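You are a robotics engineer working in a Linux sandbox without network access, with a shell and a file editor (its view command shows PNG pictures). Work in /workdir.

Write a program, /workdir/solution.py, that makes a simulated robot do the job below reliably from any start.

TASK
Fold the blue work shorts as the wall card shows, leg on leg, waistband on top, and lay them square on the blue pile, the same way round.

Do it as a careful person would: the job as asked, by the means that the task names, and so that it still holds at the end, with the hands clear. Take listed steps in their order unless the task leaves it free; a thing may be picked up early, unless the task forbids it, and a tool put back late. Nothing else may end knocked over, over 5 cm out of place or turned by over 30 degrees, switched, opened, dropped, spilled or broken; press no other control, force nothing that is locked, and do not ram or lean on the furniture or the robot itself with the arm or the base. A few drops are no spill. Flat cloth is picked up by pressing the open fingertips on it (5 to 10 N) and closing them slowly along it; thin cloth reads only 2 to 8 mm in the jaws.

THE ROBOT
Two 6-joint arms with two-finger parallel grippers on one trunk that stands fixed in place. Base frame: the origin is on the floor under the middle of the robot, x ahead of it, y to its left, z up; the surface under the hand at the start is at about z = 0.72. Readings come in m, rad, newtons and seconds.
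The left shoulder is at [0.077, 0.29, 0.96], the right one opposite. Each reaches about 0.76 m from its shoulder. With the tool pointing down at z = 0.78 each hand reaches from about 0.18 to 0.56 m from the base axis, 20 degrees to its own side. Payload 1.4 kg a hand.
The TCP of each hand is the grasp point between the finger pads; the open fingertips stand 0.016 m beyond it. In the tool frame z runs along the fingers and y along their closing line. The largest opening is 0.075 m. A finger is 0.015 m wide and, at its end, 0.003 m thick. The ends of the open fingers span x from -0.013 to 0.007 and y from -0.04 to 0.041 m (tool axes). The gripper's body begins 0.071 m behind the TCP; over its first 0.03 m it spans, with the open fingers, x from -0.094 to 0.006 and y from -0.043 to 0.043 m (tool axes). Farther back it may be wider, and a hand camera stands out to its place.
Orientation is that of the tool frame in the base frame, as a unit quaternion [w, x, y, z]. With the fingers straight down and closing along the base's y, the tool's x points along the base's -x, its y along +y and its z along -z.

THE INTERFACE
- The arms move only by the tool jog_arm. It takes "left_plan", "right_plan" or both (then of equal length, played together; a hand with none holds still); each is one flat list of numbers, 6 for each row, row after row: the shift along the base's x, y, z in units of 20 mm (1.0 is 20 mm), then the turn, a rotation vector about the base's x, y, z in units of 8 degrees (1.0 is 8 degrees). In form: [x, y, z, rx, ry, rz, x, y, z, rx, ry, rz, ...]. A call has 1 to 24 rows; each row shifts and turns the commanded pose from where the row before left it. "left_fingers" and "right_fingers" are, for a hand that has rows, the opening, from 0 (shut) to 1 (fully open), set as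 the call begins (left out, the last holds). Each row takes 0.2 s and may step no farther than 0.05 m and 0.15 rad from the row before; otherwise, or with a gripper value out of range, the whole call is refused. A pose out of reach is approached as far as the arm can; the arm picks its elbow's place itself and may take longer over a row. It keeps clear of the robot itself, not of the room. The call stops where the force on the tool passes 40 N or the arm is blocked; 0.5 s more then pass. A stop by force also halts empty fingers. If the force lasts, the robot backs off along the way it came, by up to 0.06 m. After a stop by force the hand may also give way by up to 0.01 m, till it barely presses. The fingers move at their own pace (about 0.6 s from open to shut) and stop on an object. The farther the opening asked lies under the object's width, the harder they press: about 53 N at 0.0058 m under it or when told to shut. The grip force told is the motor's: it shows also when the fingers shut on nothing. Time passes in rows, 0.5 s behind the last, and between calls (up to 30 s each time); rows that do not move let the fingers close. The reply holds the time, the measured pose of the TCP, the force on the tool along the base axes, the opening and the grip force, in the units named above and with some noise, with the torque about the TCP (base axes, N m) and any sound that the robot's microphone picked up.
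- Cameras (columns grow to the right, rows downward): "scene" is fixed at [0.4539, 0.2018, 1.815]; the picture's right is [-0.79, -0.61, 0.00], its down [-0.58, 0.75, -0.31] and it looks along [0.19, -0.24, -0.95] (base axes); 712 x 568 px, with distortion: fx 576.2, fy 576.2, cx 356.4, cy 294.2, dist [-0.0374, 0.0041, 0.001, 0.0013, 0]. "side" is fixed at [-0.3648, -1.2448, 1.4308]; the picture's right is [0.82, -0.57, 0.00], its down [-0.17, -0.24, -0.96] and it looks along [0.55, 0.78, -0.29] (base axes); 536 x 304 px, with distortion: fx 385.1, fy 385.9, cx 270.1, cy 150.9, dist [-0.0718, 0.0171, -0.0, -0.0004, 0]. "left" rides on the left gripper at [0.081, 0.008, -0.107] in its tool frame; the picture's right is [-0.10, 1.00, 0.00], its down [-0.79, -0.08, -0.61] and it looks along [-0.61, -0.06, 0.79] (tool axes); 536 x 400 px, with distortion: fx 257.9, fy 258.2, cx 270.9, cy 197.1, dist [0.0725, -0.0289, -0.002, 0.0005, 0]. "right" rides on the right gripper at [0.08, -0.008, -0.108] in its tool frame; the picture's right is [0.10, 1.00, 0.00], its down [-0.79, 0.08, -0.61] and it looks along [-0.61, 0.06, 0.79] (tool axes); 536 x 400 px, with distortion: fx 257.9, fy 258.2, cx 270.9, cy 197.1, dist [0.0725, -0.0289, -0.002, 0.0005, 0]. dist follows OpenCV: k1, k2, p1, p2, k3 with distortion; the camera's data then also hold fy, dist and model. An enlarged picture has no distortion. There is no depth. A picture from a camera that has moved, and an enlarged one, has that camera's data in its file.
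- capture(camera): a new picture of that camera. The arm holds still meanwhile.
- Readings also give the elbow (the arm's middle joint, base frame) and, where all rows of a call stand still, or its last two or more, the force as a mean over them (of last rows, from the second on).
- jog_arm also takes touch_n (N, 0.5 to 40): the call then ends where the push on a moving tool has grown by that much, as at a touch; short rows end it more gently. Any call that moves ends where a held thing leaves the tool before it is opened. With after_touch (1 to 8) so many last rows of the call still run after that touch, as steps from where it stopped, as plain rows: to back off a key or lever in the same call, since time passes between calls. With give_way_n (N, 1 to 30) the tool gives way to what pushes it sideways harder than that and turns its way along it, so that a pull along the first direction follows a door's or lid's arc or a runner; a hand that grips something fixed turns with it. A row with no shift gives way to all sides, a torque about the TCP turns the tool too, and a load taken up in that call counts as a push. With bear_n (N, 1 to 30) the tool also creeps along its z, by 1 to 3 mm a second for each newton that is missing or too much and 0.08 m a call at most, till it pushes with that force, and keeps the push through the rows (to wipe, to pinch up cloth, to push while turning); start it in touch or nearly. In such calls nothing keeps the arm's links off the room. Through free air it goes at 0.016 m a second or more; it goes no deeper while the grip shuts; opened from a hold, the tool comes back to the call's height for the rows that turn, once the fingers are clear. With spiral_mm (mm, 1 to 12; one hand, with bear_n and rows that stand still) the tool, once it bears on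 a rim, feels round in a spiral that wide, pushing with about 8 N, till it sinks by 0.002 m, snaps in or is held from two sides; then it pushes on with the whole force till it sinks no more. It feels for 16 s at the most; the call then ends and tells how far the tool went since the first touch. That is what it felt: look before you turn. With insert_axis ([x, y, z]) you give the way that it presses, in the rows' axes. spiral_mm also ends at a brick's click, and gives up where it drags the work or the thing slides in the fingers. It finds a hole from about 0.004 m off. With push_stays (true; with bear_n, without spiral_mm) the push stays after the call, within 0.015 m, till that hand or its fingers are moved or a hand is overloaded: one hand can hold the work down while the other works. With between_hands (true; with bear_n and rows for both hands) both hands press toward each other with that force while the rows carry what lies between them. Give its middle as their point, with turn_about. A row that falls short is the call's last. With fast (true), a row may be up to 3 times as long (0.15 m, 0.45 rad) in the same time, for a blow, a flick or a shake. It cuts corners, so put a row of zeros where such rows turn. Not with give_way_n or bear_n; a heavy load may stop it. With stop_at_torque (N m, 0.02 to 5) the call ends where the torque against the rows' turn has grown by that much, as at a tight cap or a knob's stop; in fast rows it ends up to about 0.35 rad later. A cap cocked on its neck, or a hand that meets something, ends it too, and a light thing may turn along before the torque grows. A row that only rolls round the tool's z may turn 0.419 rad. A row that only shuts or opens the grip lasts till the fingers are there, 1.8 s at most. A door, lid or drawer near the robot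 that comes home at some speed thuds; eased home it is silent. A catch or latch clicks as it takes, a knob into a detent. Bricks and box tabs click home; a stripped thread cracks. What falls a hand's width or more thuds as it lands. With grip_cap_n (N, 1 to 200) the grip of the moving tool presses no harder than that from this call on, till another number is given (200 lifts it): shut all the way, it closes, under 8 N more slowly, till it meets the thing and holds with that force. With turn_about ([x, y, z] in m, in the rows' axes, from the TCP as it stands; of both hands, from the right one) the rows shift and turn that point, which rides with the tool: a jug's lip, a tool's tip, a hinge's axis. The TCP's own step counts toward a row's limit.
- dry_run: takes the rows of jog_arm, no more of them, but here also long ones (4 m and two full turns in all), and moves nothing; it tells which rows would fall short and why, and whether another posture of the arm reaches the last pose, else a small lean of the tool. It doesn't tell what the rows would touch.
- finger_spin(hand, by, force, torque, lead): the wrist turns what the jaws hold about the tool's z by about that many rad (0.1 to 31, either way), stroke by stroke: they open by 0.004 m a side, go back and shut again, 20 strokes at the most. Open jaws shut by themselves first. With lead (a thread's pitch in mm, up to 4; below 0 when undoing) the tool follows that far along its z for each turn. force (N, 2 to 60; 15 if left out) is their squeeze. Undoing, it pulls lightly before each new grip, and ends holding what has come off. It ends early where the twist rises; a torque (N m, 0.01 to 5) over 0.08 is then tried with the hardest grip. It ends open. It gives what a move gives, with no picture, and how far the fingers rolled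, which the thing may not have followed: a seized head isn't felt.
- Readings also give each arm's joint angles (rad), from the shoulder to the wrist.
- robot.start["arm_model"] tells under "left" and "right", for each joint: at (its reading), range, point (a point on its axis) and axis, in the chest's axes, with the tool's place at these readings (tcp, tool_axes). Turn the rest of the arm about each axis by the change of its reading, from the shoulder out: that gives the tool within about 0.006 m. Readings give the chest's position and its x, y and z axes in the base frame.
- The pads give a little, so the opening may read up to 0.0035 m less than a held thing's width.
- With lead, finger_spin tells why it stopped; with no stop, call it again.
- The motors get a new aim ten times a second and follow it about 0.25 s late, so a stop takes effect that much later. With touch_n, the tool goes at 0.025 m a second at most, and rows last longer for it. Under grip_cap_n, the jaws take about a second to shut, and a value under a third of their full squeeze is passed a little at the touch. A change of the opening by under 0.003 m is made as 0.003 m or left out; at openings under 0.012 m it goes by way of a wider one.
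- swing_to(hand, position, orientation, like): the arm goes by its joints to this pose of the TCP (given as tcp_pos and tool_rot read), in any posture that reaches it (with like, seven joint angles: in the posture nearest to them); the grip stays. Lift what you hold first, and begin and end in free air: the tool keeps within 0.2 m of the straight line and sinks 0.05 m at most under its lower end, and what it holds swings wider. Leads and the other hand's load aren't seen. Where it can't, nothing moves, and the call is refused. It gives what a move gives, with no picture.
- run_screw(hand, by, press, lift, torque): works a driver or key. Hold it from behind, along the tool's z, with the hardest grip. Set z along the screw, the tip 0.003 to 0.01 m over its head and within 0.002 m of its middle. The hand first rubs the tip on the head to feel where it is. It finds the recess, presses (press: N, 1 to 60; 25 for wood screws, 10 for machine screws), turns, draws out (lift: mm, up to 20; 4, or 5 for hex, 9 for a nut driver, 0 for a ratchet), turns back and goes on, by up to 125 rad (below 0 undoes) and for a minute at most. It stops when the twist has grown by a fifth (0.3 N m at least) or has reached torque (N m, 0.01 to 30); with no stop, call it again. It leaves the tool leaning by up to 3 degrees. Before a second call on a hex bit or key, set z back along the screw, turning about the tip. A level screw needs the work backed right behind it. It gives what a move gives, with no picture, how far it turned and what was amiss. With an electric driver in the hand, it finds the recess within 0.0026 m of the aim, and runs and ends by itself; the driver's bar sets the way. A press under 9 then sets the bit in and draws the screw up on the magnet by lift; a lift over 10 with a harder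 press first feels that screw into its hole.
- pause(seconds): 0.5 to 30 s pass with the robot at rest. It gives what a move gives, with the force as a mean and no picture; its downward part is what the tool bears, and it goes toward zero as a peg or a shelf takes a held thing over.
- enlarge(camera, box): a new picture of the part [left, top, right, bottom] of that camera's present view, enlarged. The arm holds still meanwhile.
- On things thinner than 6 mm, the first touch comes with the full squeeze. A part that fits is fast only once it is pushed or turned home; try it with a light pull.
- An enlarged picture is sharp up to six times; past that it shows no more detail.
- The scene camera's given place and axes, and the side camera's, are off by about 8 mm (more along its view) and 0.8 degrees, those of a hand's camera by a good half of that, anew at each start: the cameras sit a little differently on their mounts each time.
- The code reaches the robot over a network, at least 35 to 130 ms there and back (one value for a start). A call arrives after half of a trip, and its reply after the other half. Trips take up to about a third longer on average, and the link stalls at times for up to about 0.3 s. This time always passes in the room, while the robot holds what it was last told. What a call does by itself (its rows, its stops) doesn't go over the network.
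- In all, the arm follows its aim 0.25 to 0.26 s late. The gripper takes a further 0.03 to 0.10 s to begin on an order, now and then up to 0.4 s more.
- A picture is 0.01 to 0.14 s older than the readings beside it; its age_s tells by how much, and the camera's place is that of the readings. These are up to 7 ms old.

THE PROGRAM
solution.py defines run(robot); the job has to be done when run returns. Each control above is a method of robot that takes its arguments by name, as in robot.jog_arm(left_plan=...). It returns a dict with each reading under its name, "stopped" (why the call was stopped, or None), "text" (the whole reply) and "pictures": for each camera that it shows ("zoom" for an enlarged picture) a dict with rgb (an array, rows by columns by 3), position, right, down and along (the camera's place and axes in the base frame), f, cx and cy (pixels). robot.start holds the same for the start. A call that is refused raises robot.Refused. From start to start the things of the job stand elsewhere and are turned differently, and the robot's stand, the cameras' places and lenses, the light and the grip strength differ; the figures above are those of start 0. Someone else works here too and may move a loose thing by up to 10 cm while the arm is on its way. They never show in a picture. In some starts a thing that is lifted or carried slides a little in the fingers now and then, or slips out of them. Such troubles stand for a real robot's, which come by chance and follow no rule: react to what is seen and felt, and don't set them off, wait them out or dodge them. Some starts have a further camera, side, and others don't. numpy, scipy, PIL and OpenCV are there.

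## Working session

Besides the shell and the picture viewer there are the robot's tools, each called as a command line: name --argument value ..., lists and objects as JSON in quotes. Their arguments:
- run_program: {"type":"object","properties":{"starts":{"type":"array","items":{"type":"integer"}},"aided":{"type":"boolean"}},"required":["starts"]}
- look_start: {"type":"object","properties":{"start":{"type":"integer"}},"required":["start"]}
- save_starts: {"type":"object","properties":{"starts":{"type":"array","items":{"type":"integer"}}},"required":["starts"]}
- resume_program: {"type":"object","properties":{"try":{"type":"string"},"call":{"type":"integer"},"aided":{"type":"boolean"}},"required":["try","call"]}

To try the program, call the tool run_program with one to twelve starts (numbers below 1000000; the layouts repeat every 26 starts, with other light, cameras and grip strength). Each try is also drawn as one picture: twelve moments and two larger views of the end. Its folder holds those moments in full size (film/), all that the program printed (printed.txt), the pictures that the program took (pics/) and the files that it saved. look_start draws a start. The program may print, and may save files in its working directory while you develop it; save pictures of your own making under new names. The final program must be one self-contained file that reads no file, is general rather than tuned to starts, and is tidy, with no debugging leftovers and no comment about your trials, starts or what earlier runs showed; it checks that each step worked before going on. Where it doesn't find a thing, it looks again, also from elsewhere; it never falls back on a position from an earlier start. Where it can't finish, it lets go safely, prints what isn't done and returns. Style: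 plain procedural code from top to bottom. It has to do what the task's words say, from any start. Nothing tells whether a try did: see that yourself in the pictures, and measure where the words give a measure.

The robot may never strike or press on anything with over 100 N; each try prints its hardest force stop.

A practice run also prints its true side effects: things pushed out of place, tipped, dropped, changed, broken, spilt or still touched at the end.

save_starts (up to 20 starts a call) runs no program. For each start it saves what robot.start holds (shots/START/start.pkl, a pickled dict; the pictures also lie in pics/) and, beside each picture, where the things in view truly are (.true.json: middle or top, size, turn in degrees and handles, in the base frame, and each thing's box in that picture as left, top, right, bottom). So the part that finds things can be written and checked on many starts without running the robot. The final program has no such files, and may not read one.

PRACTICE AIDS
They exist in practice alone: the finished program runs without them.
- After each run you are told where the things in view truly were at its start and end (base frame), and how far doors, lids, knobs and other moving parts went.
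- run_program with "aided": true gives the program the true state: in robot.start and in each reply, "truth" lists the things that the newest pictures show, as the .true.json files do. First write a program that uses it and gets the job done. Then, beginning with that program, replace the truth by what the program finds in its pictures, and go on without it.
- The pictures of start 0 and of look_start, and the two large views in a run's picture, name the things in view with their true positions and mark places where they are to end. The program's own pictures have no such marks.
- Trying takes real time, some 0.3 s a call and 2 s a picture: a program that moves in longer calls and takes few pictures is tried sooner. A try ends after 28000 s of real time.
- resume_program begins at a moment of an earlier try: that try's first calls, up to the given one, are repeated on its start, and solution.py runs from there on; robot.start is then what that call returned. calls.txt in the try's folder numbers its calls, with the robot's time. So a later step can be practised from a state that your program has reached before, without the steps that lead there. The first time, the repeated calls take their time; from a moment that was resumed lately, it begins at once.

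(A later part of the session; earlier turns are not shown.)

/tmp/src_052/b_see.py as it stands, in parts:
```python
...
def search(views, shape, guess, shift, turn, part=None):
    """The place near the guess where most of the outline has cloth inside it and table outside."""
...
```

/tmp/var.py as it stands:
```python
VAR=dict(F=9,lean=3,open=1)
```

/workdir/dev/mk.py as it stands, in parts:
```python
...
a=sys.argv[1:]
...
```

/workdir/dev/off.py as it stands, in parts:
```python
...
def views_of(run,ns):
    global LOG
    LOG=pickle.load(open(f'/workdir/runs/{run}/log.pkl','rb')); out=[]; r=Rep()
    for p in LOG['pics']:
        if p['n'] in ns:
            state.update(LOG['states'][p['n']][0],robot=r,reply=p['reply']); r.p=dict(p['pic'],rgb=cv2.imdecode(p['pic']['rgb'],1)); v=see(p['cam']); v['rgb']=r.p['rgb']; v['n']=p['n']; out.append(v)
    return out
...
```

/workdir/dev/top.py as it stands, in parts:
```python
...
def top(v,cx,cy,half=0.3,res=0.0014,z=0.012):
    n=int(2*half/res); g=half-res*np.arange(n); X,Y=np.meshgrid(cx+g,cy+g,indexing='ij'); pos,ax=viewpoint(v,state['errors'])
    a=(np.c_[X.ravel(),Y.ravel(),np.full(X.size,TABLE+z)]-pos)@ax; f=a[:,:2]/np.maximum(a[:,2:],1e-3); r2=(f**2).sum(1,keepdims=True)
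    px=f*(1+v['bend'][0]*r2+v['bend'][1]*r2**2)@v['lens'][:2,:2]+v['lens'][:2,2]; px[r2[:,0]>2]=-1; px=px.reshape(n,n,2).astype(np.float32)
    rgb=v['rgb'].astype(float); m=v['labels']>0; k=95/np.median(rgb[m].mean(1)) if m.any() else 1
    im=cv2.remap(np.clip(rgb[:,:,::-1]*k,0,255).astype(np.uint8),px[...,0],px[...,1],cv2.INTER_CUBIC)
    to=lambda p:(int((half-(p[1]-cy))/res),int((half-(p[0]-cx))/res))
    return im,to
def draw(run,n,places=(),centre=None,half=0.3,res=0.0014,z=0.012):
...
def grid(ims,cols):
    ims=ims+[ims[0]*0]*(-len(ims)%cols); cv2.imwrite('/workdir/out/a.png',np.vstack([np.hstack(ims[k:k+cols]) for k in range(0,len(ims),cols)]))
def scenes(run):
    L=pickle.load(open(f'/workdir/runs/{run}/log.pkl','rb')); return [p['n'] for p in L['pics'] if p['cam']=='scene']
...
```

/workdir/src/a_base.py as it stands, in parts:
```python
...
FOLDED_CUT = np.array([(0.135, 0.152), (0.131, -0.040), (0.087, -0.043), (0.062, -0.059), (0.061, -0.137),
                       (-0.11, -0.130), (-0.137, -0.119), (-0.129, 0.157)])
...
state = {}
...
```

```bash
cd /workdir; cat > dev/judge.py <<'E'
import numpy as np
def judge(name,c,pts,N,pile):
    h=np.radians(pile[2]+90); R=np.array([[np.cos(h),-np.sin(h)],[np.sin(h),np.cos(h)]]); o=(np.array(pts+[N,c])-pile[:2])@R*1e3; B,B1,A1,A,N,C=o
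    print(f"{name:4d} far {o[:5,0].max()-139:4.0f} left {N[1]-158.5:4.0f} right {min(B[1],B1[1])+158.5:4.0f} width {N[1]-min(B[1],B1[1])-317:4.0f} waist heading {np.degrees(np.arctan2(*(N-(A+A1)/2)[::-1]))-90:5.1f} centre {C.round()} B-B' {(B-B1).round()} A-A' {(A-A1).round()}")
E
python - <<'E'
exec(open('/workdir/dev/judge.py').read())
judge(20,(.42,.587),[(.478,.425),(.491,.405),(.568,.517),(.567,.53)],(.574,.713),(.434,.56,-93))
judge(21,(.384,.463),[(.453,.309),(.467,.292),(.543,.4),(.535,.419)],(.534,.593),(.399,.435,-89))
judge(22,(.374,.493),[(.448,.321),(.485,.338),(.533,.451),(.531,.469)],(.502,.644),(.394,.471,-81))
judge(24,(.356,.441),[(.423,.285),(.458,.275),(.512,.385),(.508,.4)],(.497,.579),(.376,.421,-86))
judge(25,(.433,.418),[(.515,.236),(.528,.254),(.586,.393),(.589,.382)],(.561,.569),(.445,.401,-84))
judge(106,(.404,.464),[(.462,.286),(.484,.302),(.564,.415),(.559,.411)],(.551,.599),(.419,.443,-89))
judge(113,(.375,.604),[(.443,.429),(.458,.444),(.542,.568),(.53,.553)],(.517,.747),(.388,.593,-88))
judge(115,(.383,.584),[(.474,.434),(.509,.439),(.544,.545),(.533,.558)],(.509,.736),(.394,.564,-82))
judge(116,(.4,.47),[(.412,.298),(.435,.279),(.547,.381),(.54,.391)],(.574,.573),(.412,.443,-100))
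judge(156,(.39,.543),[(.466,.379),(.506,.402),(.552,.496),(.546,.509)],(.525,.69),(.408,.53,-83))
judge(161,(.473,.599),[(.509,.409),(.534,.417),(.638,.552),(.616,.538)],(.627,.733),(.485,.569,-93))
E
sed -n 62,112p runs/053_start23/calls.txt | cut -c1-170; ls runs/053_start23/pics | grep png | tail -22 | tr '\n' ' '
```

```text
  20 far   -3 left    2 right    7 width   -5 waist heading   1.0 centre [-15.  26.] B-B' [-14.  19.] A-A' [-2. 13.]
  21 far    4 left   -3 right   14 width  -17 waist heading   0.6 centre [-15.  28.] B-B' [-14.  17.] A-A' [-8. 19.]
  22 far   -4 left   -5 right    2 width   -6 waist heading   0.3 centre [-16.  25.] B-B' [-39. -11.] A-A' [ 1. 18.]
  24 far   -6 left   -9 right    7 width  -16 waist heading  -0.0 centre [-19.  21.] B-B' [-34.  12.] A-A' [-3. 15.]
  25 far    2 left   -4 right  -13 width    9 waist heading   2.3 centre [-10.  18.] B-B' [-15. -17.] A-A' [  2. -11.]
 106 far    5 left   -5 right    1 width   -6 waist heading   2.2 centre [-15.  21.] B-B' [-22. -16.] A-A' [-5. -4.]
 113 far   14 left   -9 right   -7 width   -2 waist heading   3.8 centre [-13.  11.] B-B' [-16. -14.] A-A' [-13. -15.]
 115 far    7 left   -4 right   19 width  -23 waist heading   1.1 centre [-8. 21.] B-B' [-35.  -0.] A-A' [-9. 14.]
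 116 far    5 left   -2 right    1 width   -3 waist heading   0.7 centre [-17.  25.] B-B' [-26.  15.] A-A' [-9.  9.]
 156 far   -0 left  -14 right    2 width  -16 waist heading   0.3 centre [-16.  15.] B-B' [-43. -18.] A-A' [-4. 14.]
 161 far   15 left   13 right   -0 width   13 waist heading   3.0 centre [-14.  29.] B-B' [-25.  -9.] A-A' [-21. -15.]
62 88.3 s jog_arm
63 89.1 s jog_arm
64 90.0 s jog_arm
65 91.4 s jog_arm
66 95.0 s jog_arm
67 95.1 s capture
68 95.3 s capture
69 95.5 s capture
70 98.5 s jog_arm
71 100.3 s jog_arm
72 102.3 s jog_arm
73 103.4 s jog_arm
74 104.4 s jog_arm
75 105.5 s jog_arm
76 106.5 s jog_arm
77 107.3 s jog_arm
78 108.8 s jog_arm
79 112.5 s jog_arm
80 112.6 s capture
81 112.8 s capture
82 112.9 s capture
83 116.1 s jog_arm
84 116.2 s capture
85 116.4 s capture
86 116.6 s capture
87 118.6 s jog_arm
88 120.6 s jog_arm
89 126.5 s jog_arm
90 128.3 s jog_arm
91 129.8 s jog_arm
92 131.3 s jog_arm
93 131.5 s capture
94 131.7 s capture
95 131.8 s capture
96 133.8 s jog_arm
97 135.9 s jog_arm
98 141.7 s jog_arm
99 143.6 s jog_arm
100 145.0 s jog_arm
101 146.5 s jog_arm
102 146.6 s capture
103 146.8 s capture
104 146.9 s capture
105 148.9 s jog_arm
106 151.0 s jog_arm
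107 156.8 s jog_arm
108 158.9 s jog_arm
109 160.4 s jog_arm
110 164.1 s jog_arm
033_left.png 037_scene.png 038_left.png 039_right.png 061_scene.png 062_left.png 063_right.png 078_scene.png 079_left.png 080_right.png 094_scene.png 095_left.png 096_right.png 098_scene.png 099_left.png 100_right.png 108_scene.png 109_left.png 110_right.png 118_scene.png 119_left.png 120_right.png 
```

View /workdir/runs/053_start23/film.png

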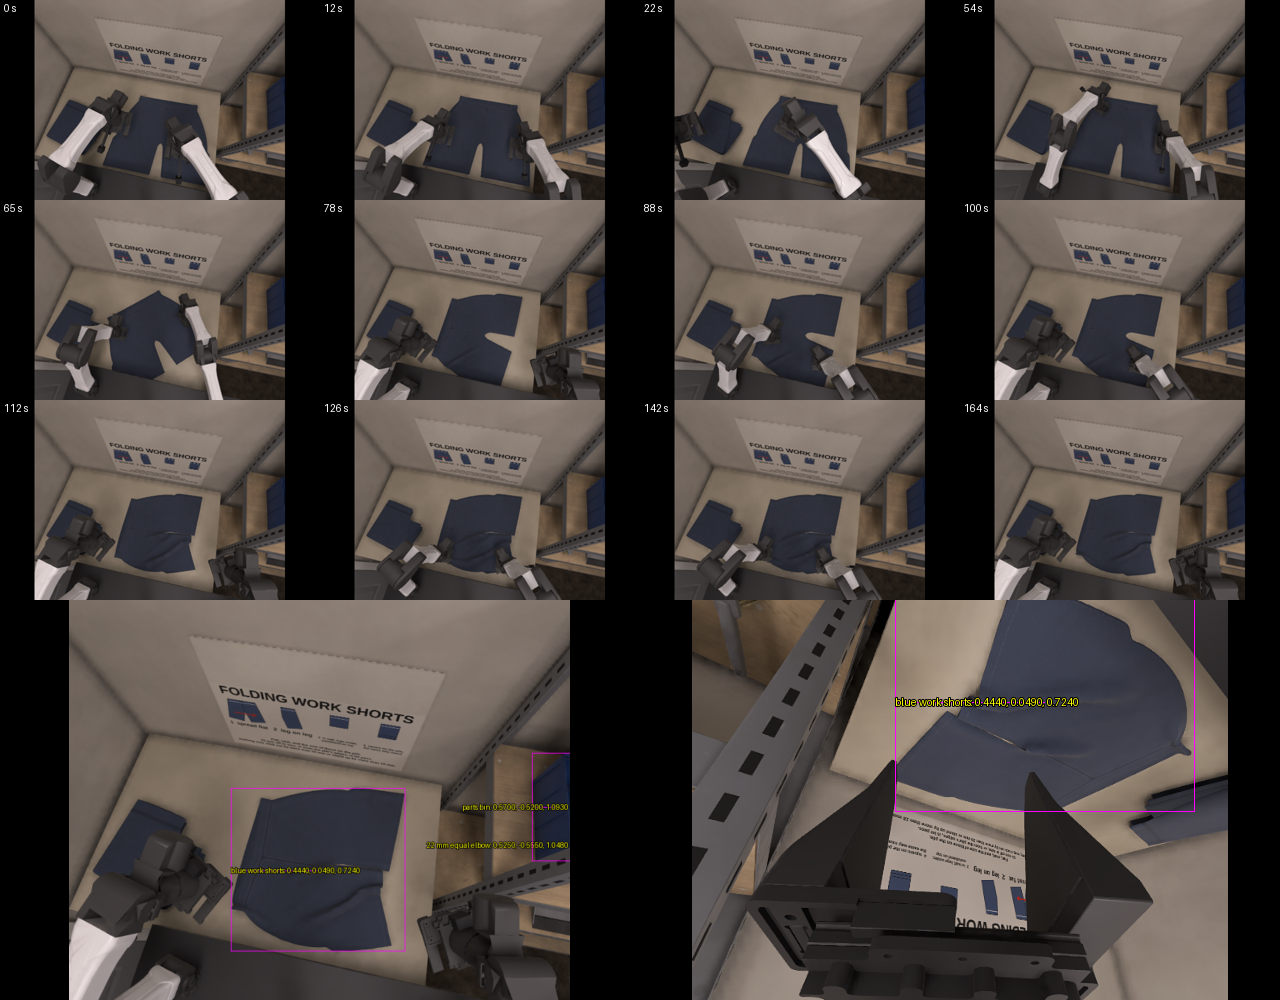

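```bash
cd /workdir; python - <<'E'
import cv2,numpy as np
d='runs/053_start23/pics/'
ims=[cv2.imread(d+f) for f in ['098_scene.png','099_left.png','100_right.png','118_scene.png','119_left.png','120_right.png']]
ims=[cv2.convertScaleAbs(cv2.resize(i,(536,400)),alpha=1.5) for i in ims]
cv2.imwrite('out/a.png',np.vstack([np.hstack(ims[:3]),np.hstack(ims[3:])]))
E
python dev/mk.py dev
```

```text
(no output)
```

View /workdir/out/a.png

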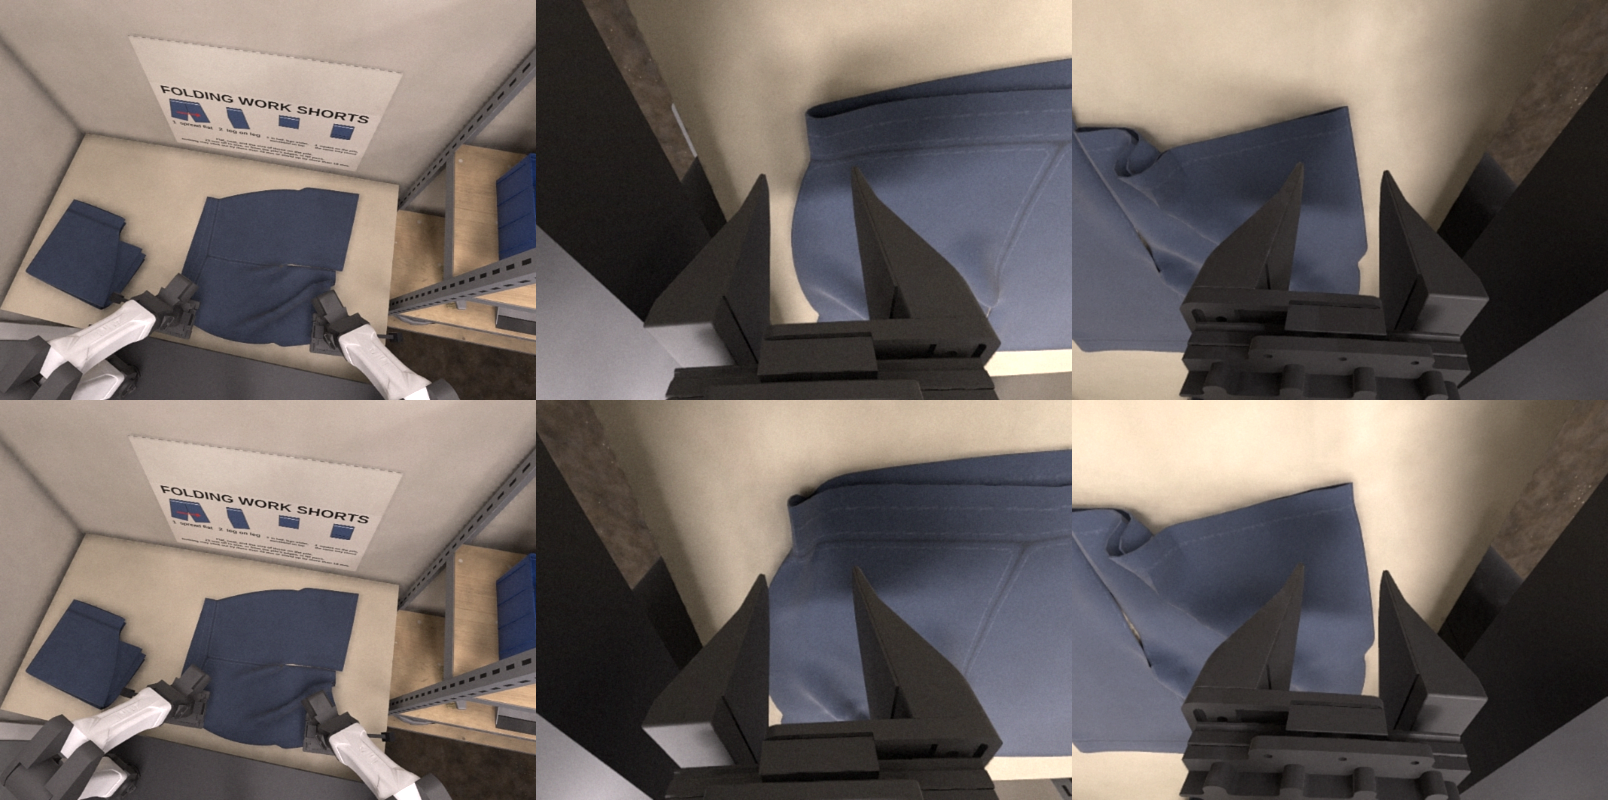

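run_program --starts '[23,49]' --aided true

```text
start 23: the program ran to its end; ended at 260 s after 185 calls; force stops 0; side effects: none; picture: runs/054_start23/film.png
truly, at the start (base frame, m): blue work shorts middle [0.418, 0.023, 0.723], its own corners (two of the hem, then the upper outer ends) [[0.174, 0.335, 0.726], [0.187, -0.299, 0.726], [0.664, -0.171, 0.726], [0.655, 0.222, 0.731]], the middle of its top edge [0.66, 0.028, 0.722], 100% lying open; folded blue work shorts middle [0.365, 0.561, 0.744], turned -99.0 degrees; folded blue work shorts middle [0.349, 0.571, 0.728], turned -102.0 degrees
truly, at the end (base frame, m): blue work shorts middle [0.347, 0.575, 0.76], its own corners (two of the hem, then the upper outer ends) [[0.346, 0.385, 0.739], [0.404, 0.398, 0.756], [0.479, 0.491, 0.755], [0.483, 0.49, 0.772]], the middle of its top edge [0.518, 0.673, 0.771], 32% lying open; folded blue work shorts middle [0.365, 0.561, 0.744], turned -99.0 degrees; folded blue work shorts middle [0.349, 0.571, 0.728], turned -102.0 degrees
truly, parts that move: door lever turns from 0 (shut) to 40 (open) degrees: -0 at the start, -0 to -0 on the way, -0 at the end
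# 90 pinch True ["left hand out of reach, approached as far as the arm can: row 1 (row 1: the arm can't take that pose from this posture; short by 0.0 m and 0.052 rad)"]
The shorts lie folded on the pile.

start 49: the program ran to its end; ended at 235 s after 170 calls; force stops 0; side effects: none; picture: runs/054_start49/film.png
truly, at the start (base frame, m): blue work shorts middle [0.418, 0.023, 0.723], its own corners (two of the hem, then the upper outer ends) [[0.174, 0.335, 0.726], [0.187, -0.299, 0.726], [0.664, -0.171, 0.726], [0.655, 0.222, 0.731]], the middle of its top edge [0.66, 0.028, 0.722], 100% lying open
truly, at the end (base frame, m): blue work shorts middle [0.352, 0.571, 0.761], its own corners (two of the hem, then the upper outer ends) [[0.379, 0.383, 0.749], [0.425, 0.406, 0.751], [0.492, 0.49, 0.756], [0.49, 0.491, 0.766]], the middle of its top edge [0.52, 0.679, 0.765], 31% lying open; folded blue work shorts middle [0.365, 0.561, 0.744], turned -99.0 degrees; folded blue work shorts middle [0.349, 0.571, 0.728], turned -102.0 degrees
truly, parts that move: door lever turns from 0 (shut) to 40 (open) degrees: -0 at the start, -0 to -0 on the way, -0 at the end
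# 77 hover True ["left hand out of reach, approached as far as the arm can: row 12 (row 12: the arm would meet the robot's body; short by 0.013 m and 0.0 rad)"]
The shorts lie folded on the pile.
```

```bash
cd /workdir; awk '/^#8[2-9] |^#9[0-9] |^#10[0-2] |>>/' runs/054_start23/log.txt | cut -c1-200 | head -48; echo; awk '/^#7[6-9] |^#8[0-4] /' runs/054_start49/log.txt | cut -c1-200; python dev/k11.py 054; grep -h LAYERS runs/054_*/log.txt | cut -c1-150
```

```text
#82 TRUTH slide [[0.26, -0.204, 0.722], [0.722, -0.197, 0.723], [0.622, 0.281, 0.725], [0.227, 0.283, 0.731]] top 0.76 centre [0.44  0.051] open 0.9
#82 locate bring_leg ['s', 'l', 'r'] guess [ 0.556 -0.149 92.481] -> [  0.548  -0.072 115.117] agree 1.00 differ 0.00 doubt [0.077 0.087 0.637] n 133
#83 hover        t=118.6 l p=[0.233 0.269 0.796] e=[-1. -2.  6.] r=[-0. -0.  0.] z=[ 0.   -0.01 -1.  ] F=[0.7, 1.6, 2.6] w=0.0447
#83 hover        t=118.6 r p=[ 0.256 -0.172  0.795] e=[ 2. -1.  5.] r=[ 1. -0. -1.] z=[ 0.    0.01 -1.  ] F=[-0.3, -0.9, 0.0] w=0.0452
#86 TRUTH approach [[0.26, -0.204, 0.722], [0.722, -0.197, 0.723], [0.622, 0.281, 0.725], [0.227, 0.283, 0.731]] top 0.76 centre [0.44  0.051] open 0.9
#86 locate find_again ['s', 'l', 'r'] guess [ 0.398 -0.19  86.812] -> [ 0.46  -0.188 93.677] agree 0.92 differ 0.00 doubt [0.1   0.082 0.602] n 60
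#86 locate find_again ['s', 'l', 'r'] guess [  0.548  -0.072 115.117] -> [  0.548  -0.052 115.944] agree 1.00 differ 0.00 doubt [0.041 0.043 0.431] n 92
#87 press        t=121.3 l p=[0.243 0.25  0.722] e=[ 1.  0. -1.] r=[-0. -0. -0.] z=[ 0. -0. -1.] F=[-0.8, 0.1, 3.6] w=0.0447
#87 press        t=121.3 r p=[ 0.255 -0.156  0.723] e=[-1. -1.  0.] r=[0. 0. 0.] z=[-0.  0. -1.] F=[0.1, 0.2, 2.6] w=0.0452
#88 press        t=123.3 l p=[0.243 0.251 0.721] e=[ 2.  1. -2.] r=[ 0. -0. -0.] z=[ 0.  0. -1.] F=[-1.6, -1.2, 10.5] w=0.0445
#88 press        t=123.3 r p=[ 0.256 -0.156  0.72 ] e=[-1. -2. -3.] r=[-0. -0.  0.] z=[ 0.01 -0.01 -1.  ] F=[-2.6, -0.9, 9.8] w=0.045
#89 pinch        t=129.2 l p=[0.255 0.25  0.72 ] e=[14.  0. -3.] r=[ 1. -3. -0.] z=[ 0.05  0.02 -1.  ] F=[-0.3, 0.4, 9.7] w=0.0039
#89 pinch        t=129.2 r p=[ 0.263 -0.154  0.719] e=[ 7.  1. -4.] r=[-0. -2.  0.] z=[ 0.03 -0.   -1.  ] F=[-1.6, -0.4, 9.6] w=0.0
#90 pinch        t=130.9 l p=[0.255 0.251 0.721] e=[14.  1. -2.] r=[ 1. -3. -0.] z=[ 0.05  0.02 -1.  ] F=[-0.7, -0.3, 1.3] w=0.045
#90 pinch        t=130.9 r p=[ 0.257 -0.158  0.72 ] e=[ 1. -3. -3.] r=[-1. -1.  0.] z=[ 0.01 -0.02 -1.  ] F=[-1.5, -0.1, 10.3] w=0.045
   >> True ["left hand out of reach, approached as far as the arm can: row 1 (row 1: the arm can't take that pose from this posture; short by 0.0 m and 0.052 rad)"]
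#91 lift         t=132.3 l p=[0.239 0.254 0.791] e=[ -2.   4. -12.] r=[ 1. -2. -0.] z=[ 0.04  0.02 -1.  ] F=[0.8, 1.4, -2.9] w=0.045
#91 lift         t=132.3 r p=[ 0.253 -0.159  0.789] e=[ -3.  -4. -14.] r=[-1.  0.  0.] z=[-0.   -0.02 -1.  ] F=[0.6, 0.2, -2.6] w=0.045
#92 hover        t=133.8 l p=[0.246 0.246 0.797] e=[ 4. -4.  7.] r=[-0. -1. -0.] z=[ 0.02 -0.01 -1.  ] F=[-0.6, -0.8, 2.8] w=0.045
#92 hover        t=133.8 r p=[ 0.259 -0.151  0.794] e=[3. 4. 4.] r=[ 1. -1.  0.] z=[ 0.01  0.01 -1.  ] F=[0.2, -0.4, 0.8] w=0.045
#95 TRUTH approach [[0.259, -0.204, 0.722], [0.723, -0.196, 0.723], [0.617, 0.285, 0.725], [0.234, 0.278, 0.732]] top 0.76 centre [0.44  0.051] open 0.9
#95 locate find_again ['s', 'l', 'r'] guess [ 0.46  -0.188 93.677] -> [ 0.461 -0.191 92.514] agree 0.84 differ 0.00 doubt [0.062 0.049 0.432] n 93
#95 locate find_again ['s', 'l', 'r'] guess [  0.548  -0.052 115.944] -> [  0.547  -0.053 115.977] agree 0.93 differ 0.00 doubt [0.045 0.044 0.459] n 99
#96 press        t=136.3 l p=[0.251 0.251 0.721] e=[-0.  0. -2.] r=[0. 0. 0.] z=[-0.  0. -1.] F=[-4.4, 0.2, 7.9] w=0.045
#96 press        t=136.3 r p=[ 0.254 -0.158  0.723] e=[-2. -2.  0.] r=[ 0.  1. -0.] z=[-0.01  0.   -1.  ] F=[-1.0, 0.4, 1.8] w=0.045
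#97 press        t=138.4 l p=[0.251 0.251 0.721] e=[-0.  0. -2.] r=[ 0. -0.  0.] z=[ 0.  0. -1.] F=[-2.5, -0.7, 12.4] w=0.045
#97 press        t=138.4 r p=[ 0.254 -0.158  0.72 ] e=[-2. -2. -3.] r=[-0.  0.  0.] z=[-0.01 -0.   -1.  ] F=[-2.9, -0.8, 12.5] w=0.0447
#98 pinch        t=140.8 l p=[0.263 0.25  0.72 ] e=[12. -1. -3.] r=[ 0. -2. -0.] z=[ 0.04  0.01 -1.  ] F=[-0.8, 0.5, 11.7] w=0.0042
#98 pinch        t=140.8 r p=[ 0.258 -0.158  0.72 ] e=[ 3. -2. -3.] r=[-1. -0. -0.] z=[ 0.   -0.01 -1.  ] F=[0.4, 1.2, 12.7] w=0.0021
#99 fold_leg_on_leg t=142.9 l p=[0.258 0.248 0.806] e=[  6.  -3. -14.] r=[-1. -1. -0.] z=[-0.32 -0.01 -0.95] F=[-2.1, 0.2, -0.7] w=0.0039
#99 fold_leg_on_leg t=142.9 r p=[ 0.264 -0.169  0.884] e=[ -2.   0. -16.] r=[0. 1. 0.] z=[-0.27  0.01 -0.96] F=[0.7, 0.4, -2.2] w=0.0021
#100 fold_leg_on_leg t=145.0 l p=[0.266 0.253 0.941] e=[-9.  2.  1.] r=[-1.  3.  0.] z=[-0.05 -0.01 -1.  ] F=[-0.4, 0.3, -1.9] w=0.0039
#100 fold_leg_on_leg t=145.0 r p=[ 0.225 -0.153  1.067] e=[-0.  1. -3.] r=[-0.  1. -0.] z=[ 0.23 -0.01 -0.97] F=[1.5, 0.5, -2.6] w=0.0021

#76 TRUTH slide [[0.256, -0.198, 0.726], [0.725, -0.186, 0.723], [0.613, 0.291, 0.725], [0.218, 0.29, 0.731]] top 0.766 centre [0.436 0.061] open 0.9
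#76 locate bring_leg ['s', 'l', 'r'] guess [ 0.554 -0.15  90.264] -> [  0.544  -0.066 114.922] agree 1.00 differ 0.00 doubt [0.067 0.076 0.562] n 136
#77 hover        t=110.4 l p=[0.224 0.271 0.806] e=[-0. -0. 16.] r=[-1. -0.  1.] z=[ 0.   -0.01 -1.  ] F=[-0.2, -0.3, 1.0] w=0.0449
#77 hover        t=110.4 r p=[ 0.253 -0.161  0.796] e=[2. 4. 6.] r=[ 1. -0. -0.] z=[ 0.01  0.01 -1.  ] F=[-0.1, -0.4, 1.8] w=0.0449
#80 TRUTH approach [[0.256, -0.198, 0.726], [0.725, -0.186, 0.723], [0.613, 0.291, 0.725], [0.218, 0.29, 0.731]] top 0.766 centre [0.436 0.061] open 0.9
#80 locate find_again ['s', 'l', 'r'] guess [ 0.402 -0.185 88.47 ] -> [ 0.445 -0.186 92.331] agree 0.96 differ 0.00 doubt [0.143 0.081 0.658] n 50
#80 locate find_again ['s', 'l', 'r'] guess [  0.544  -0.066 114.922] -> [  0.546  -0.05  114.999] agree 1.00 differ 0.00 doubt [0.042 0.044 0.415] n 94
#81 press        t=113.1 l p=[0.236 0.258 0.724] e=[-0.  0.  1.] r=[-0.  0. -1.] z=[-0. -0. -1.] F=[-0.9, 1.7, 2.6] w=0.0449
#81 press        t=113.1 r p=[ 0.251 -0.149  0.723] e=[-1. -1. -0.] r=[0. 0. 0.] z=[-0.  0. -1.] F=[0.1, 0.1, 2.4] w=0.0449
#82 press        t=115.2 l p=[0.236 0.259 0.721] e=[-0.  2. -2.] r=[ 0.  0. -1.] z=[-0.    0.01 -1.  ] F=[-2.6, -1.1, 10.2] w=0.0447
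#82 press        t=115.2 r p=[ 0.252 -0.15   0.72 ] e=[-0. -2. -3.] r=[-0.  0.  0.] z=[-0. -0. -1.] F=[-1.8, -0.9, 9.4] w=0.0447
#83 pinch        t=117.4 l p=[0.248 0.258 0.721] e=[11.  1. -2.] r=[ 1. -2. -1.] z=[ 0.04  0.02 -1.  ] F=[0.5, -0.9, 9.4] w=0.0029
#83 pinch        t=117.4 r p=[ 0.259 -0.148  0.719] e=[ 7.  0. -4.] r=[-0. -1.  0.] z=[ 0.02 -0.01 -1.  ] F=[-0.2, -0.1, 10.6] w=0.0021
#84 fold_leg_on_leg t=119.4 l p=[0.242 0.254 0.809] e=[  6.  -3. -11.] r=[-1. -2. -1.] z=[-0.32 -0.   -0.95] F=[3.5, -2.5, -2.7] w=0.0029
#84 fold_leg_on_leg t=119.4 r p=[ 0.262 -0.165  0.884] e=[  0.  -2. -16.] r=[-0.  0.  1.] z=[-0.26 -0.   -0.97] F=[-4.3, -1.8, -1.6] w=0.0021
054_start23  headings [-2.5 -1.6 -5.3] edges [-14. -18.  -5. -17.] size [-0. -1.] mid [-10. -18.] centre [-20.  11.] nl [-128.  142.] nr [-153. -132.] own [-86. 120.] top 0.788
054_start49  headings [0.3 2.8 3.1] edges [ -4. -15.  -2. -18.] size [-0. -5.] mid [  0. -19.] centre [-14.   8.] nl [-143.  127.] nr [-128. -136.] own [-92. 110.] top 0.782
[ -1.1   0.6  -1.1  -0.2  -3.3  -5.1 -18.5] [1.4 2.2 4.2 0.2 1.9 5.1 0.3]
#162 LAYERS hitch [  87. -334.] B-B' [-62.  14.] A-A' [ 5. -3.] B' [  66. -138.] edges [ 116. -479.  164. -474.] heading -11.3 top 0.796
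#165 LAYERS hitch [  14. -124.] B-B' [-52.   5.] A-A' [ 6. -4.] B' [  67. -138.] edges [  34. -264.   90. -265.] heading -13.0 top 0.83
#168 LAYERS hitch [-11. -37.] B-B' [-52.   1.] A-A' [ 5. -4.] B' [  65. -139.] edges [  13. -184.   67. -179.] heading -12.4 top 0.826
#185 LAYERS hitch [ -74. -117.] B-B' [-56. -21.] A-A' [ 4. -0.] B' [  64. -139.] edges [-14. -18.  -5. -17.] heading 0.7 top 0.788
#147 LAYERS hitch [  81. -335.] B-B' [-45.   6.] A-A' [-2. -1.] B' [  68. -130.] edges [ 136. -475.  168. -478.] heading -10.4 top 0.791
#150 LAYERS hitch [  16. -124.] B-B' [-45.   6.] A-A' [-3. -1.] B' [  68. -130.] edges [  51. -260.  100. -269.] heading -13.9 top 0.823
#153 LAYERS hitch [-14. -36.] B-B' [-42.   2.] A-A' [-3. -1.] B' [  67. -131.] edges [  30. -173.   74. -177.] heading -12.3 top 0.821
#170 LAYERS hitch [ -74. -115.] B-B' [-44. -27.] A-A' [-2.  1.] B' [  66. -132.] edges [ -4. -15.  -2. -18.] heading 3.7 top 0.782
```

```bash
cd /workdir; python - <<'E'
import glob,re,numpy as np
for R in('030','037','046','050','051','052','054'):
  o=[]
  for d in sorted(glob.glob(f'/workdir/runs/{R}_*'),key=lambda s:int(s.split('start')[1])):
    T=open(d+'/log.txt').read().split('\n')
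    w=[round(float(l.split('w=')[1])*1e3,1) for l in T if re.match(r'#\d+ pinch',l) and float(l.split('w=')[1])<0.02]
    h=[l for l in T if 'locate find_again' in l][1]; h=re.search(r'-> \[(.*?)\]',h)
    o.append(f"{d.split('start')[1]}:{w[:-2]}h{float(h[1].split()[2]):.0f}" if h else d)
  print(R,' '.join(o).replace(', ','/'))
E
for s in 23 49; do grep -E "^#[0-9]+ (tow|lay_on_pile) .* l p|^TOW|^survey|shorts err|locate lay" runs/054_start$s/log.txt | cut -c1-180; done; cat dev/var.sh
```

```text
survey [0.177 0.019 1.84 ] [ 0.349  0.569 -8.844]
shorts err [-3.894  1.298  0.77 ] pile err in frame [-4.465  3.866 -0.614]
#162 locate lay_on_pile ['s', 'l', 'r'] guess [ 0.351  0.57  -8.752] -> [ 0.355  0.566 -8.116] agree 0.70 differ 0.01 doubt [0.068 0.057 0.32 ] n 118
TOW [ 0.087 -0.334] -18.247543463006437 [-0.09   0.116] umax 0.087 end heading 3.5
#163 tow          t=231.7 l p=[0.346 0.445 0.801] e=[-7. -6. -4.] r=[-1.  1.  0.] z=[ 0.48  0.09 -0.87] F=[2.3, 0.7, -2.6] w=0.0062
#165 locate lay_on_pile ['s', 'r'] guess [  0.377   0.301 -25.569] -> [  0.37    0.309 -24.461] agree 0.81 differ 0.00 doubt [0.099 0.067 0.509] n 133
TOW [ 0.014 -0.124] -15.70867069665917 [-0.084  0.113] umax 0.014 end heading 3.2
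#166 tow          t=234.0 l p=[0.334 0.534 0.798] e=[ -5. -14.  -7.] r=[-3.  1. -1.] z=[ 0.5   0.3  -0.82] F=[2.9, 0.2, -0.9] w=0.0062
#168 locate lay_on_pile ['s', 'r'] guess [  0.369   0.398 -22.195] -> [  0.359   0.391 -24.284] agree 0.81 differ 0.00 doubt [0.099 0.064 0.474] n 120
TOW [-0.011 -0.037] -15.531724436078687 [-0.086  0.12 ] umax -0.01 end heading 3.2
#169 tow          t=236.9 l p=[0.275 0.696 0.777] e=[ 12. -16.  -3.] r=[-2. -2. -3.] z=[ 0.37  0.54 -0.76] F=[0.2, -5.2, 3.4] w=0.0065
#170 lay_on_pile  t=237.7 l p=[0.269 0.715 0.775] e=[5. 2. 5.] r=[ 0. -1.  0.] z=[ 0.38  0.57 -0.73] F=[-0.6, -6.8, 4.5] w=0.0065
#171 lay_on_pile  t=238.9 l p=[0.249 0.728 0.77 ] e=[-15.  15.   0.] r=[2. 2. 3.] z=[ 0.3   0.61 -0.73] F=[0.6, -0.6, 0.8] w=0.0455
#172 lay_on_pile  t=240.0 l p=[0.229 0.712 0.821] e=[-16.  22.   1.] r=[3. 2. 4.] z=[ 0.17  0.65 -0.74] F=[1.9, 4.0, -1.4] w=0.0455
survey [0.176 0.02  1.969] [ 0.349  0.569 -8.205]
shorts err [-4.667  2.918  0.899] pile err in frame [-2.816  2.317 -0.104]
#147 locate lay_on_pile ['s', 'l', 'r'] guess [ 0.348  0.57  -8.528] -> [ 0.354  0.568 -8.056] agree 0.81 differ 0.05 doubt [0.078 0.058 0.325] n 125
TOW [ 0.081 -0.335] -18.472054392936464 [-0.09   0.116] umax 0.081 end heading 3.3
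#148 tow          t=206.9 l p=[0.346 0.445 0.8  ] e=[-4. -6. -5.] r=[-1.  1. -0.] z=[ 0.49  0.09 -0.87] F=[-0.7, -2.6, -1.2] w=0.0057
#150 locate lay_on_pile ['s', 'r'] guess [  0.375   0.301 -26.4  ] -> [  0.375   0.311 -28.566] agree 0.81 differ 0.00 doubt [0.081 0.067 0.369] n 135
TOW [ 0.016 -0.124] -20.03796210661341 [-0.09   0.105] umax 0.016 end heading 3.2
#151 tow          t=209.2 l p=[0.329 0.537 0.798] e=[ -2. -12.  -7.] r=[-2.  1. -1.] z=[ 0.5   0.31 -0.81] F=[1.7, -1.1, 1.7] w=0.0057
#153 locate lay_on_pile ['s', 'r'] guess [  0.372   0.405 -22.773] -> [  0.365   0.397 -26.651] agree 0.81 differ 0.00 doubt [0.085 0.065 0.389] n 123
TOW [-0.014 -0.036] -18.12279172532402 [-0.092  0.11 ] umax -0.014 end heading 3.4
#154 tow          t=211.9 l p=[0.266 0.691 0.776] e=[ 13. -13.  -4.] r=[-2. -2. -3.] z=[ 0.36  0.55 -0.76] F=[2.0, -0.7, 2.0] w=0.0057
#155 lay_on_pile  t=212.8 l p=[0.256 0.704 0.773] e=[3. 1. 3.] r=[-0. -1.  0.] z=[ 0.37  0.57 -0.74] F=[1.4, -4.2, 3.3] w=0.0057
#156 lay_on_pile  t=213.8 l p=[0.242 0.718 0.773] e=[-11.  15.   3.] r=[2. 1. 3.] z=[ 0.31  0.62 -0.73] F=[0.7, -1.5, 1.6] w=0.0447
#157 lay_on_pile  t=214.8 l p=[0.222 0.703 0.823] e=[-13.  22.   3.] r=[3. 1. 4.] z=[ 0.17  0.65 -0.74] F=[1.4, 4.1, -3.3] w=0.0447
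#!/bin/bash
# var.sh "dict" entry.py resumes...
cd /workdir; echo "VAR=$1" > /tmp/var.py; shift; python dev/mk.py dev /tmp/var.py "$@"Traceback (most recent call last):
  File "<stdin>", line 7, in <module>
IndexError: list index out of range
```

```bash
cd /workdir; python - <<'E'
import glob,re,numpy as np
for R in('030','037','046','050','051','052','054'):
  o=[]
  for d in sorted(glob.glob(f'/workdir/runs/{R}_*'),key=lambda s:int(s.split('start')[1])):
    T=open(d+'/log.txt').read().split('\n')
    w=[round(float(l.split('w=')[1])*1e3,1) for l in T if re.match(r'#\d+ pinch',l) and float(l.split('w=')[1])<0.02]
    o.append(f"{d.split('start')[1]}:{'/'.join(map(str,w[:-2]))}")
  print(R,' '.join(o))
E
python - <<'E'
exec(open('/workdir/dev/top.py').read())
ims=[]
for r in ['054_start23','054_start49']:
    sc=scenes(r)
    for n in [sc[-4],sc[-3],sc[-2],sc[-1],sc[-1]+1]:
        views_of(r,[n]); P=state['pile']
        ims.append(draw(r,n,[(FOLDED_CUT,P)],centre=P[:2]-(0,0.17 if n<sc[-1] else 0),half=0.38 if n<sc[-1] else 0.24,res=0.38/180 if n<sc[-1] else 0.24/180,z=0.02 if n<sc[-1] else 0.045)[:359,:359])
grid(ims,5)
E
```

```text
030 1:2.9/2.2 3:3.0/2.9 4:2.9/2.0 5: 6:2.9/2.1 7:2.7/2.3 8:2.9/1.9 9:2.9/2.2 10:3.0/1.9 11: 13:3.1/2.2 19:3.1/2.0
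037 1:2.9/2.3 3:2.9/2.1 4:2.9/2.6 5:2.9/2.1 6:2.7/2.1 7:2.7/2.0 10:2.7/1.9 11:2.9/2.6 13:2.8/2.8 14:2.8/2.2 17:2.9/2.2 19:3.1/2.0
046 0:3.0/2.2 2:3.9/2.2 4:2.9/2.4 8:2.9/2.2 9:3.2/2.2 12:2.9/2.2 13:3.1/2.8 14:2.8/2.2 15:2.9/2.2 16:2.7/2.3 17:2.9/2.2 18:3.8/0.0/4.1/2.2
050 26:3.8/2.2 27:3.9/2.3 28:2.9/2.1 29:2.8/2.1 31:2.9/2.1 32:2.8/2.2 35:2.9/0.0/2.9/2.2 36:2.9/2.1 38:2.8/2.2 41:3.1/2.0 44:2.6/1.7 45:3.0/1.7
051 0: 1:2.9/2.2/3.8/3.1/4.5/7.9 2: 3:2.9/2.1 5:2.8/3.4/8.8/6.9 6:2.7/2.2 7:2.7/2.0/9.0 8:2.9/1.9
052 30:2.9/3.0 33:2.9/1.9 34:2.8/2.2 37:2.9/2.2 39:3.8/2.3 40:2.7/2.2 42:2.9/2.2 43:2.8/2.2 53:2.7/2.2 54:4.0/2.1 55:2.9/2.0 61:2.9/2.4
054 23:3.9/0.0/4.2/2.1 49:2.9/2.1
```

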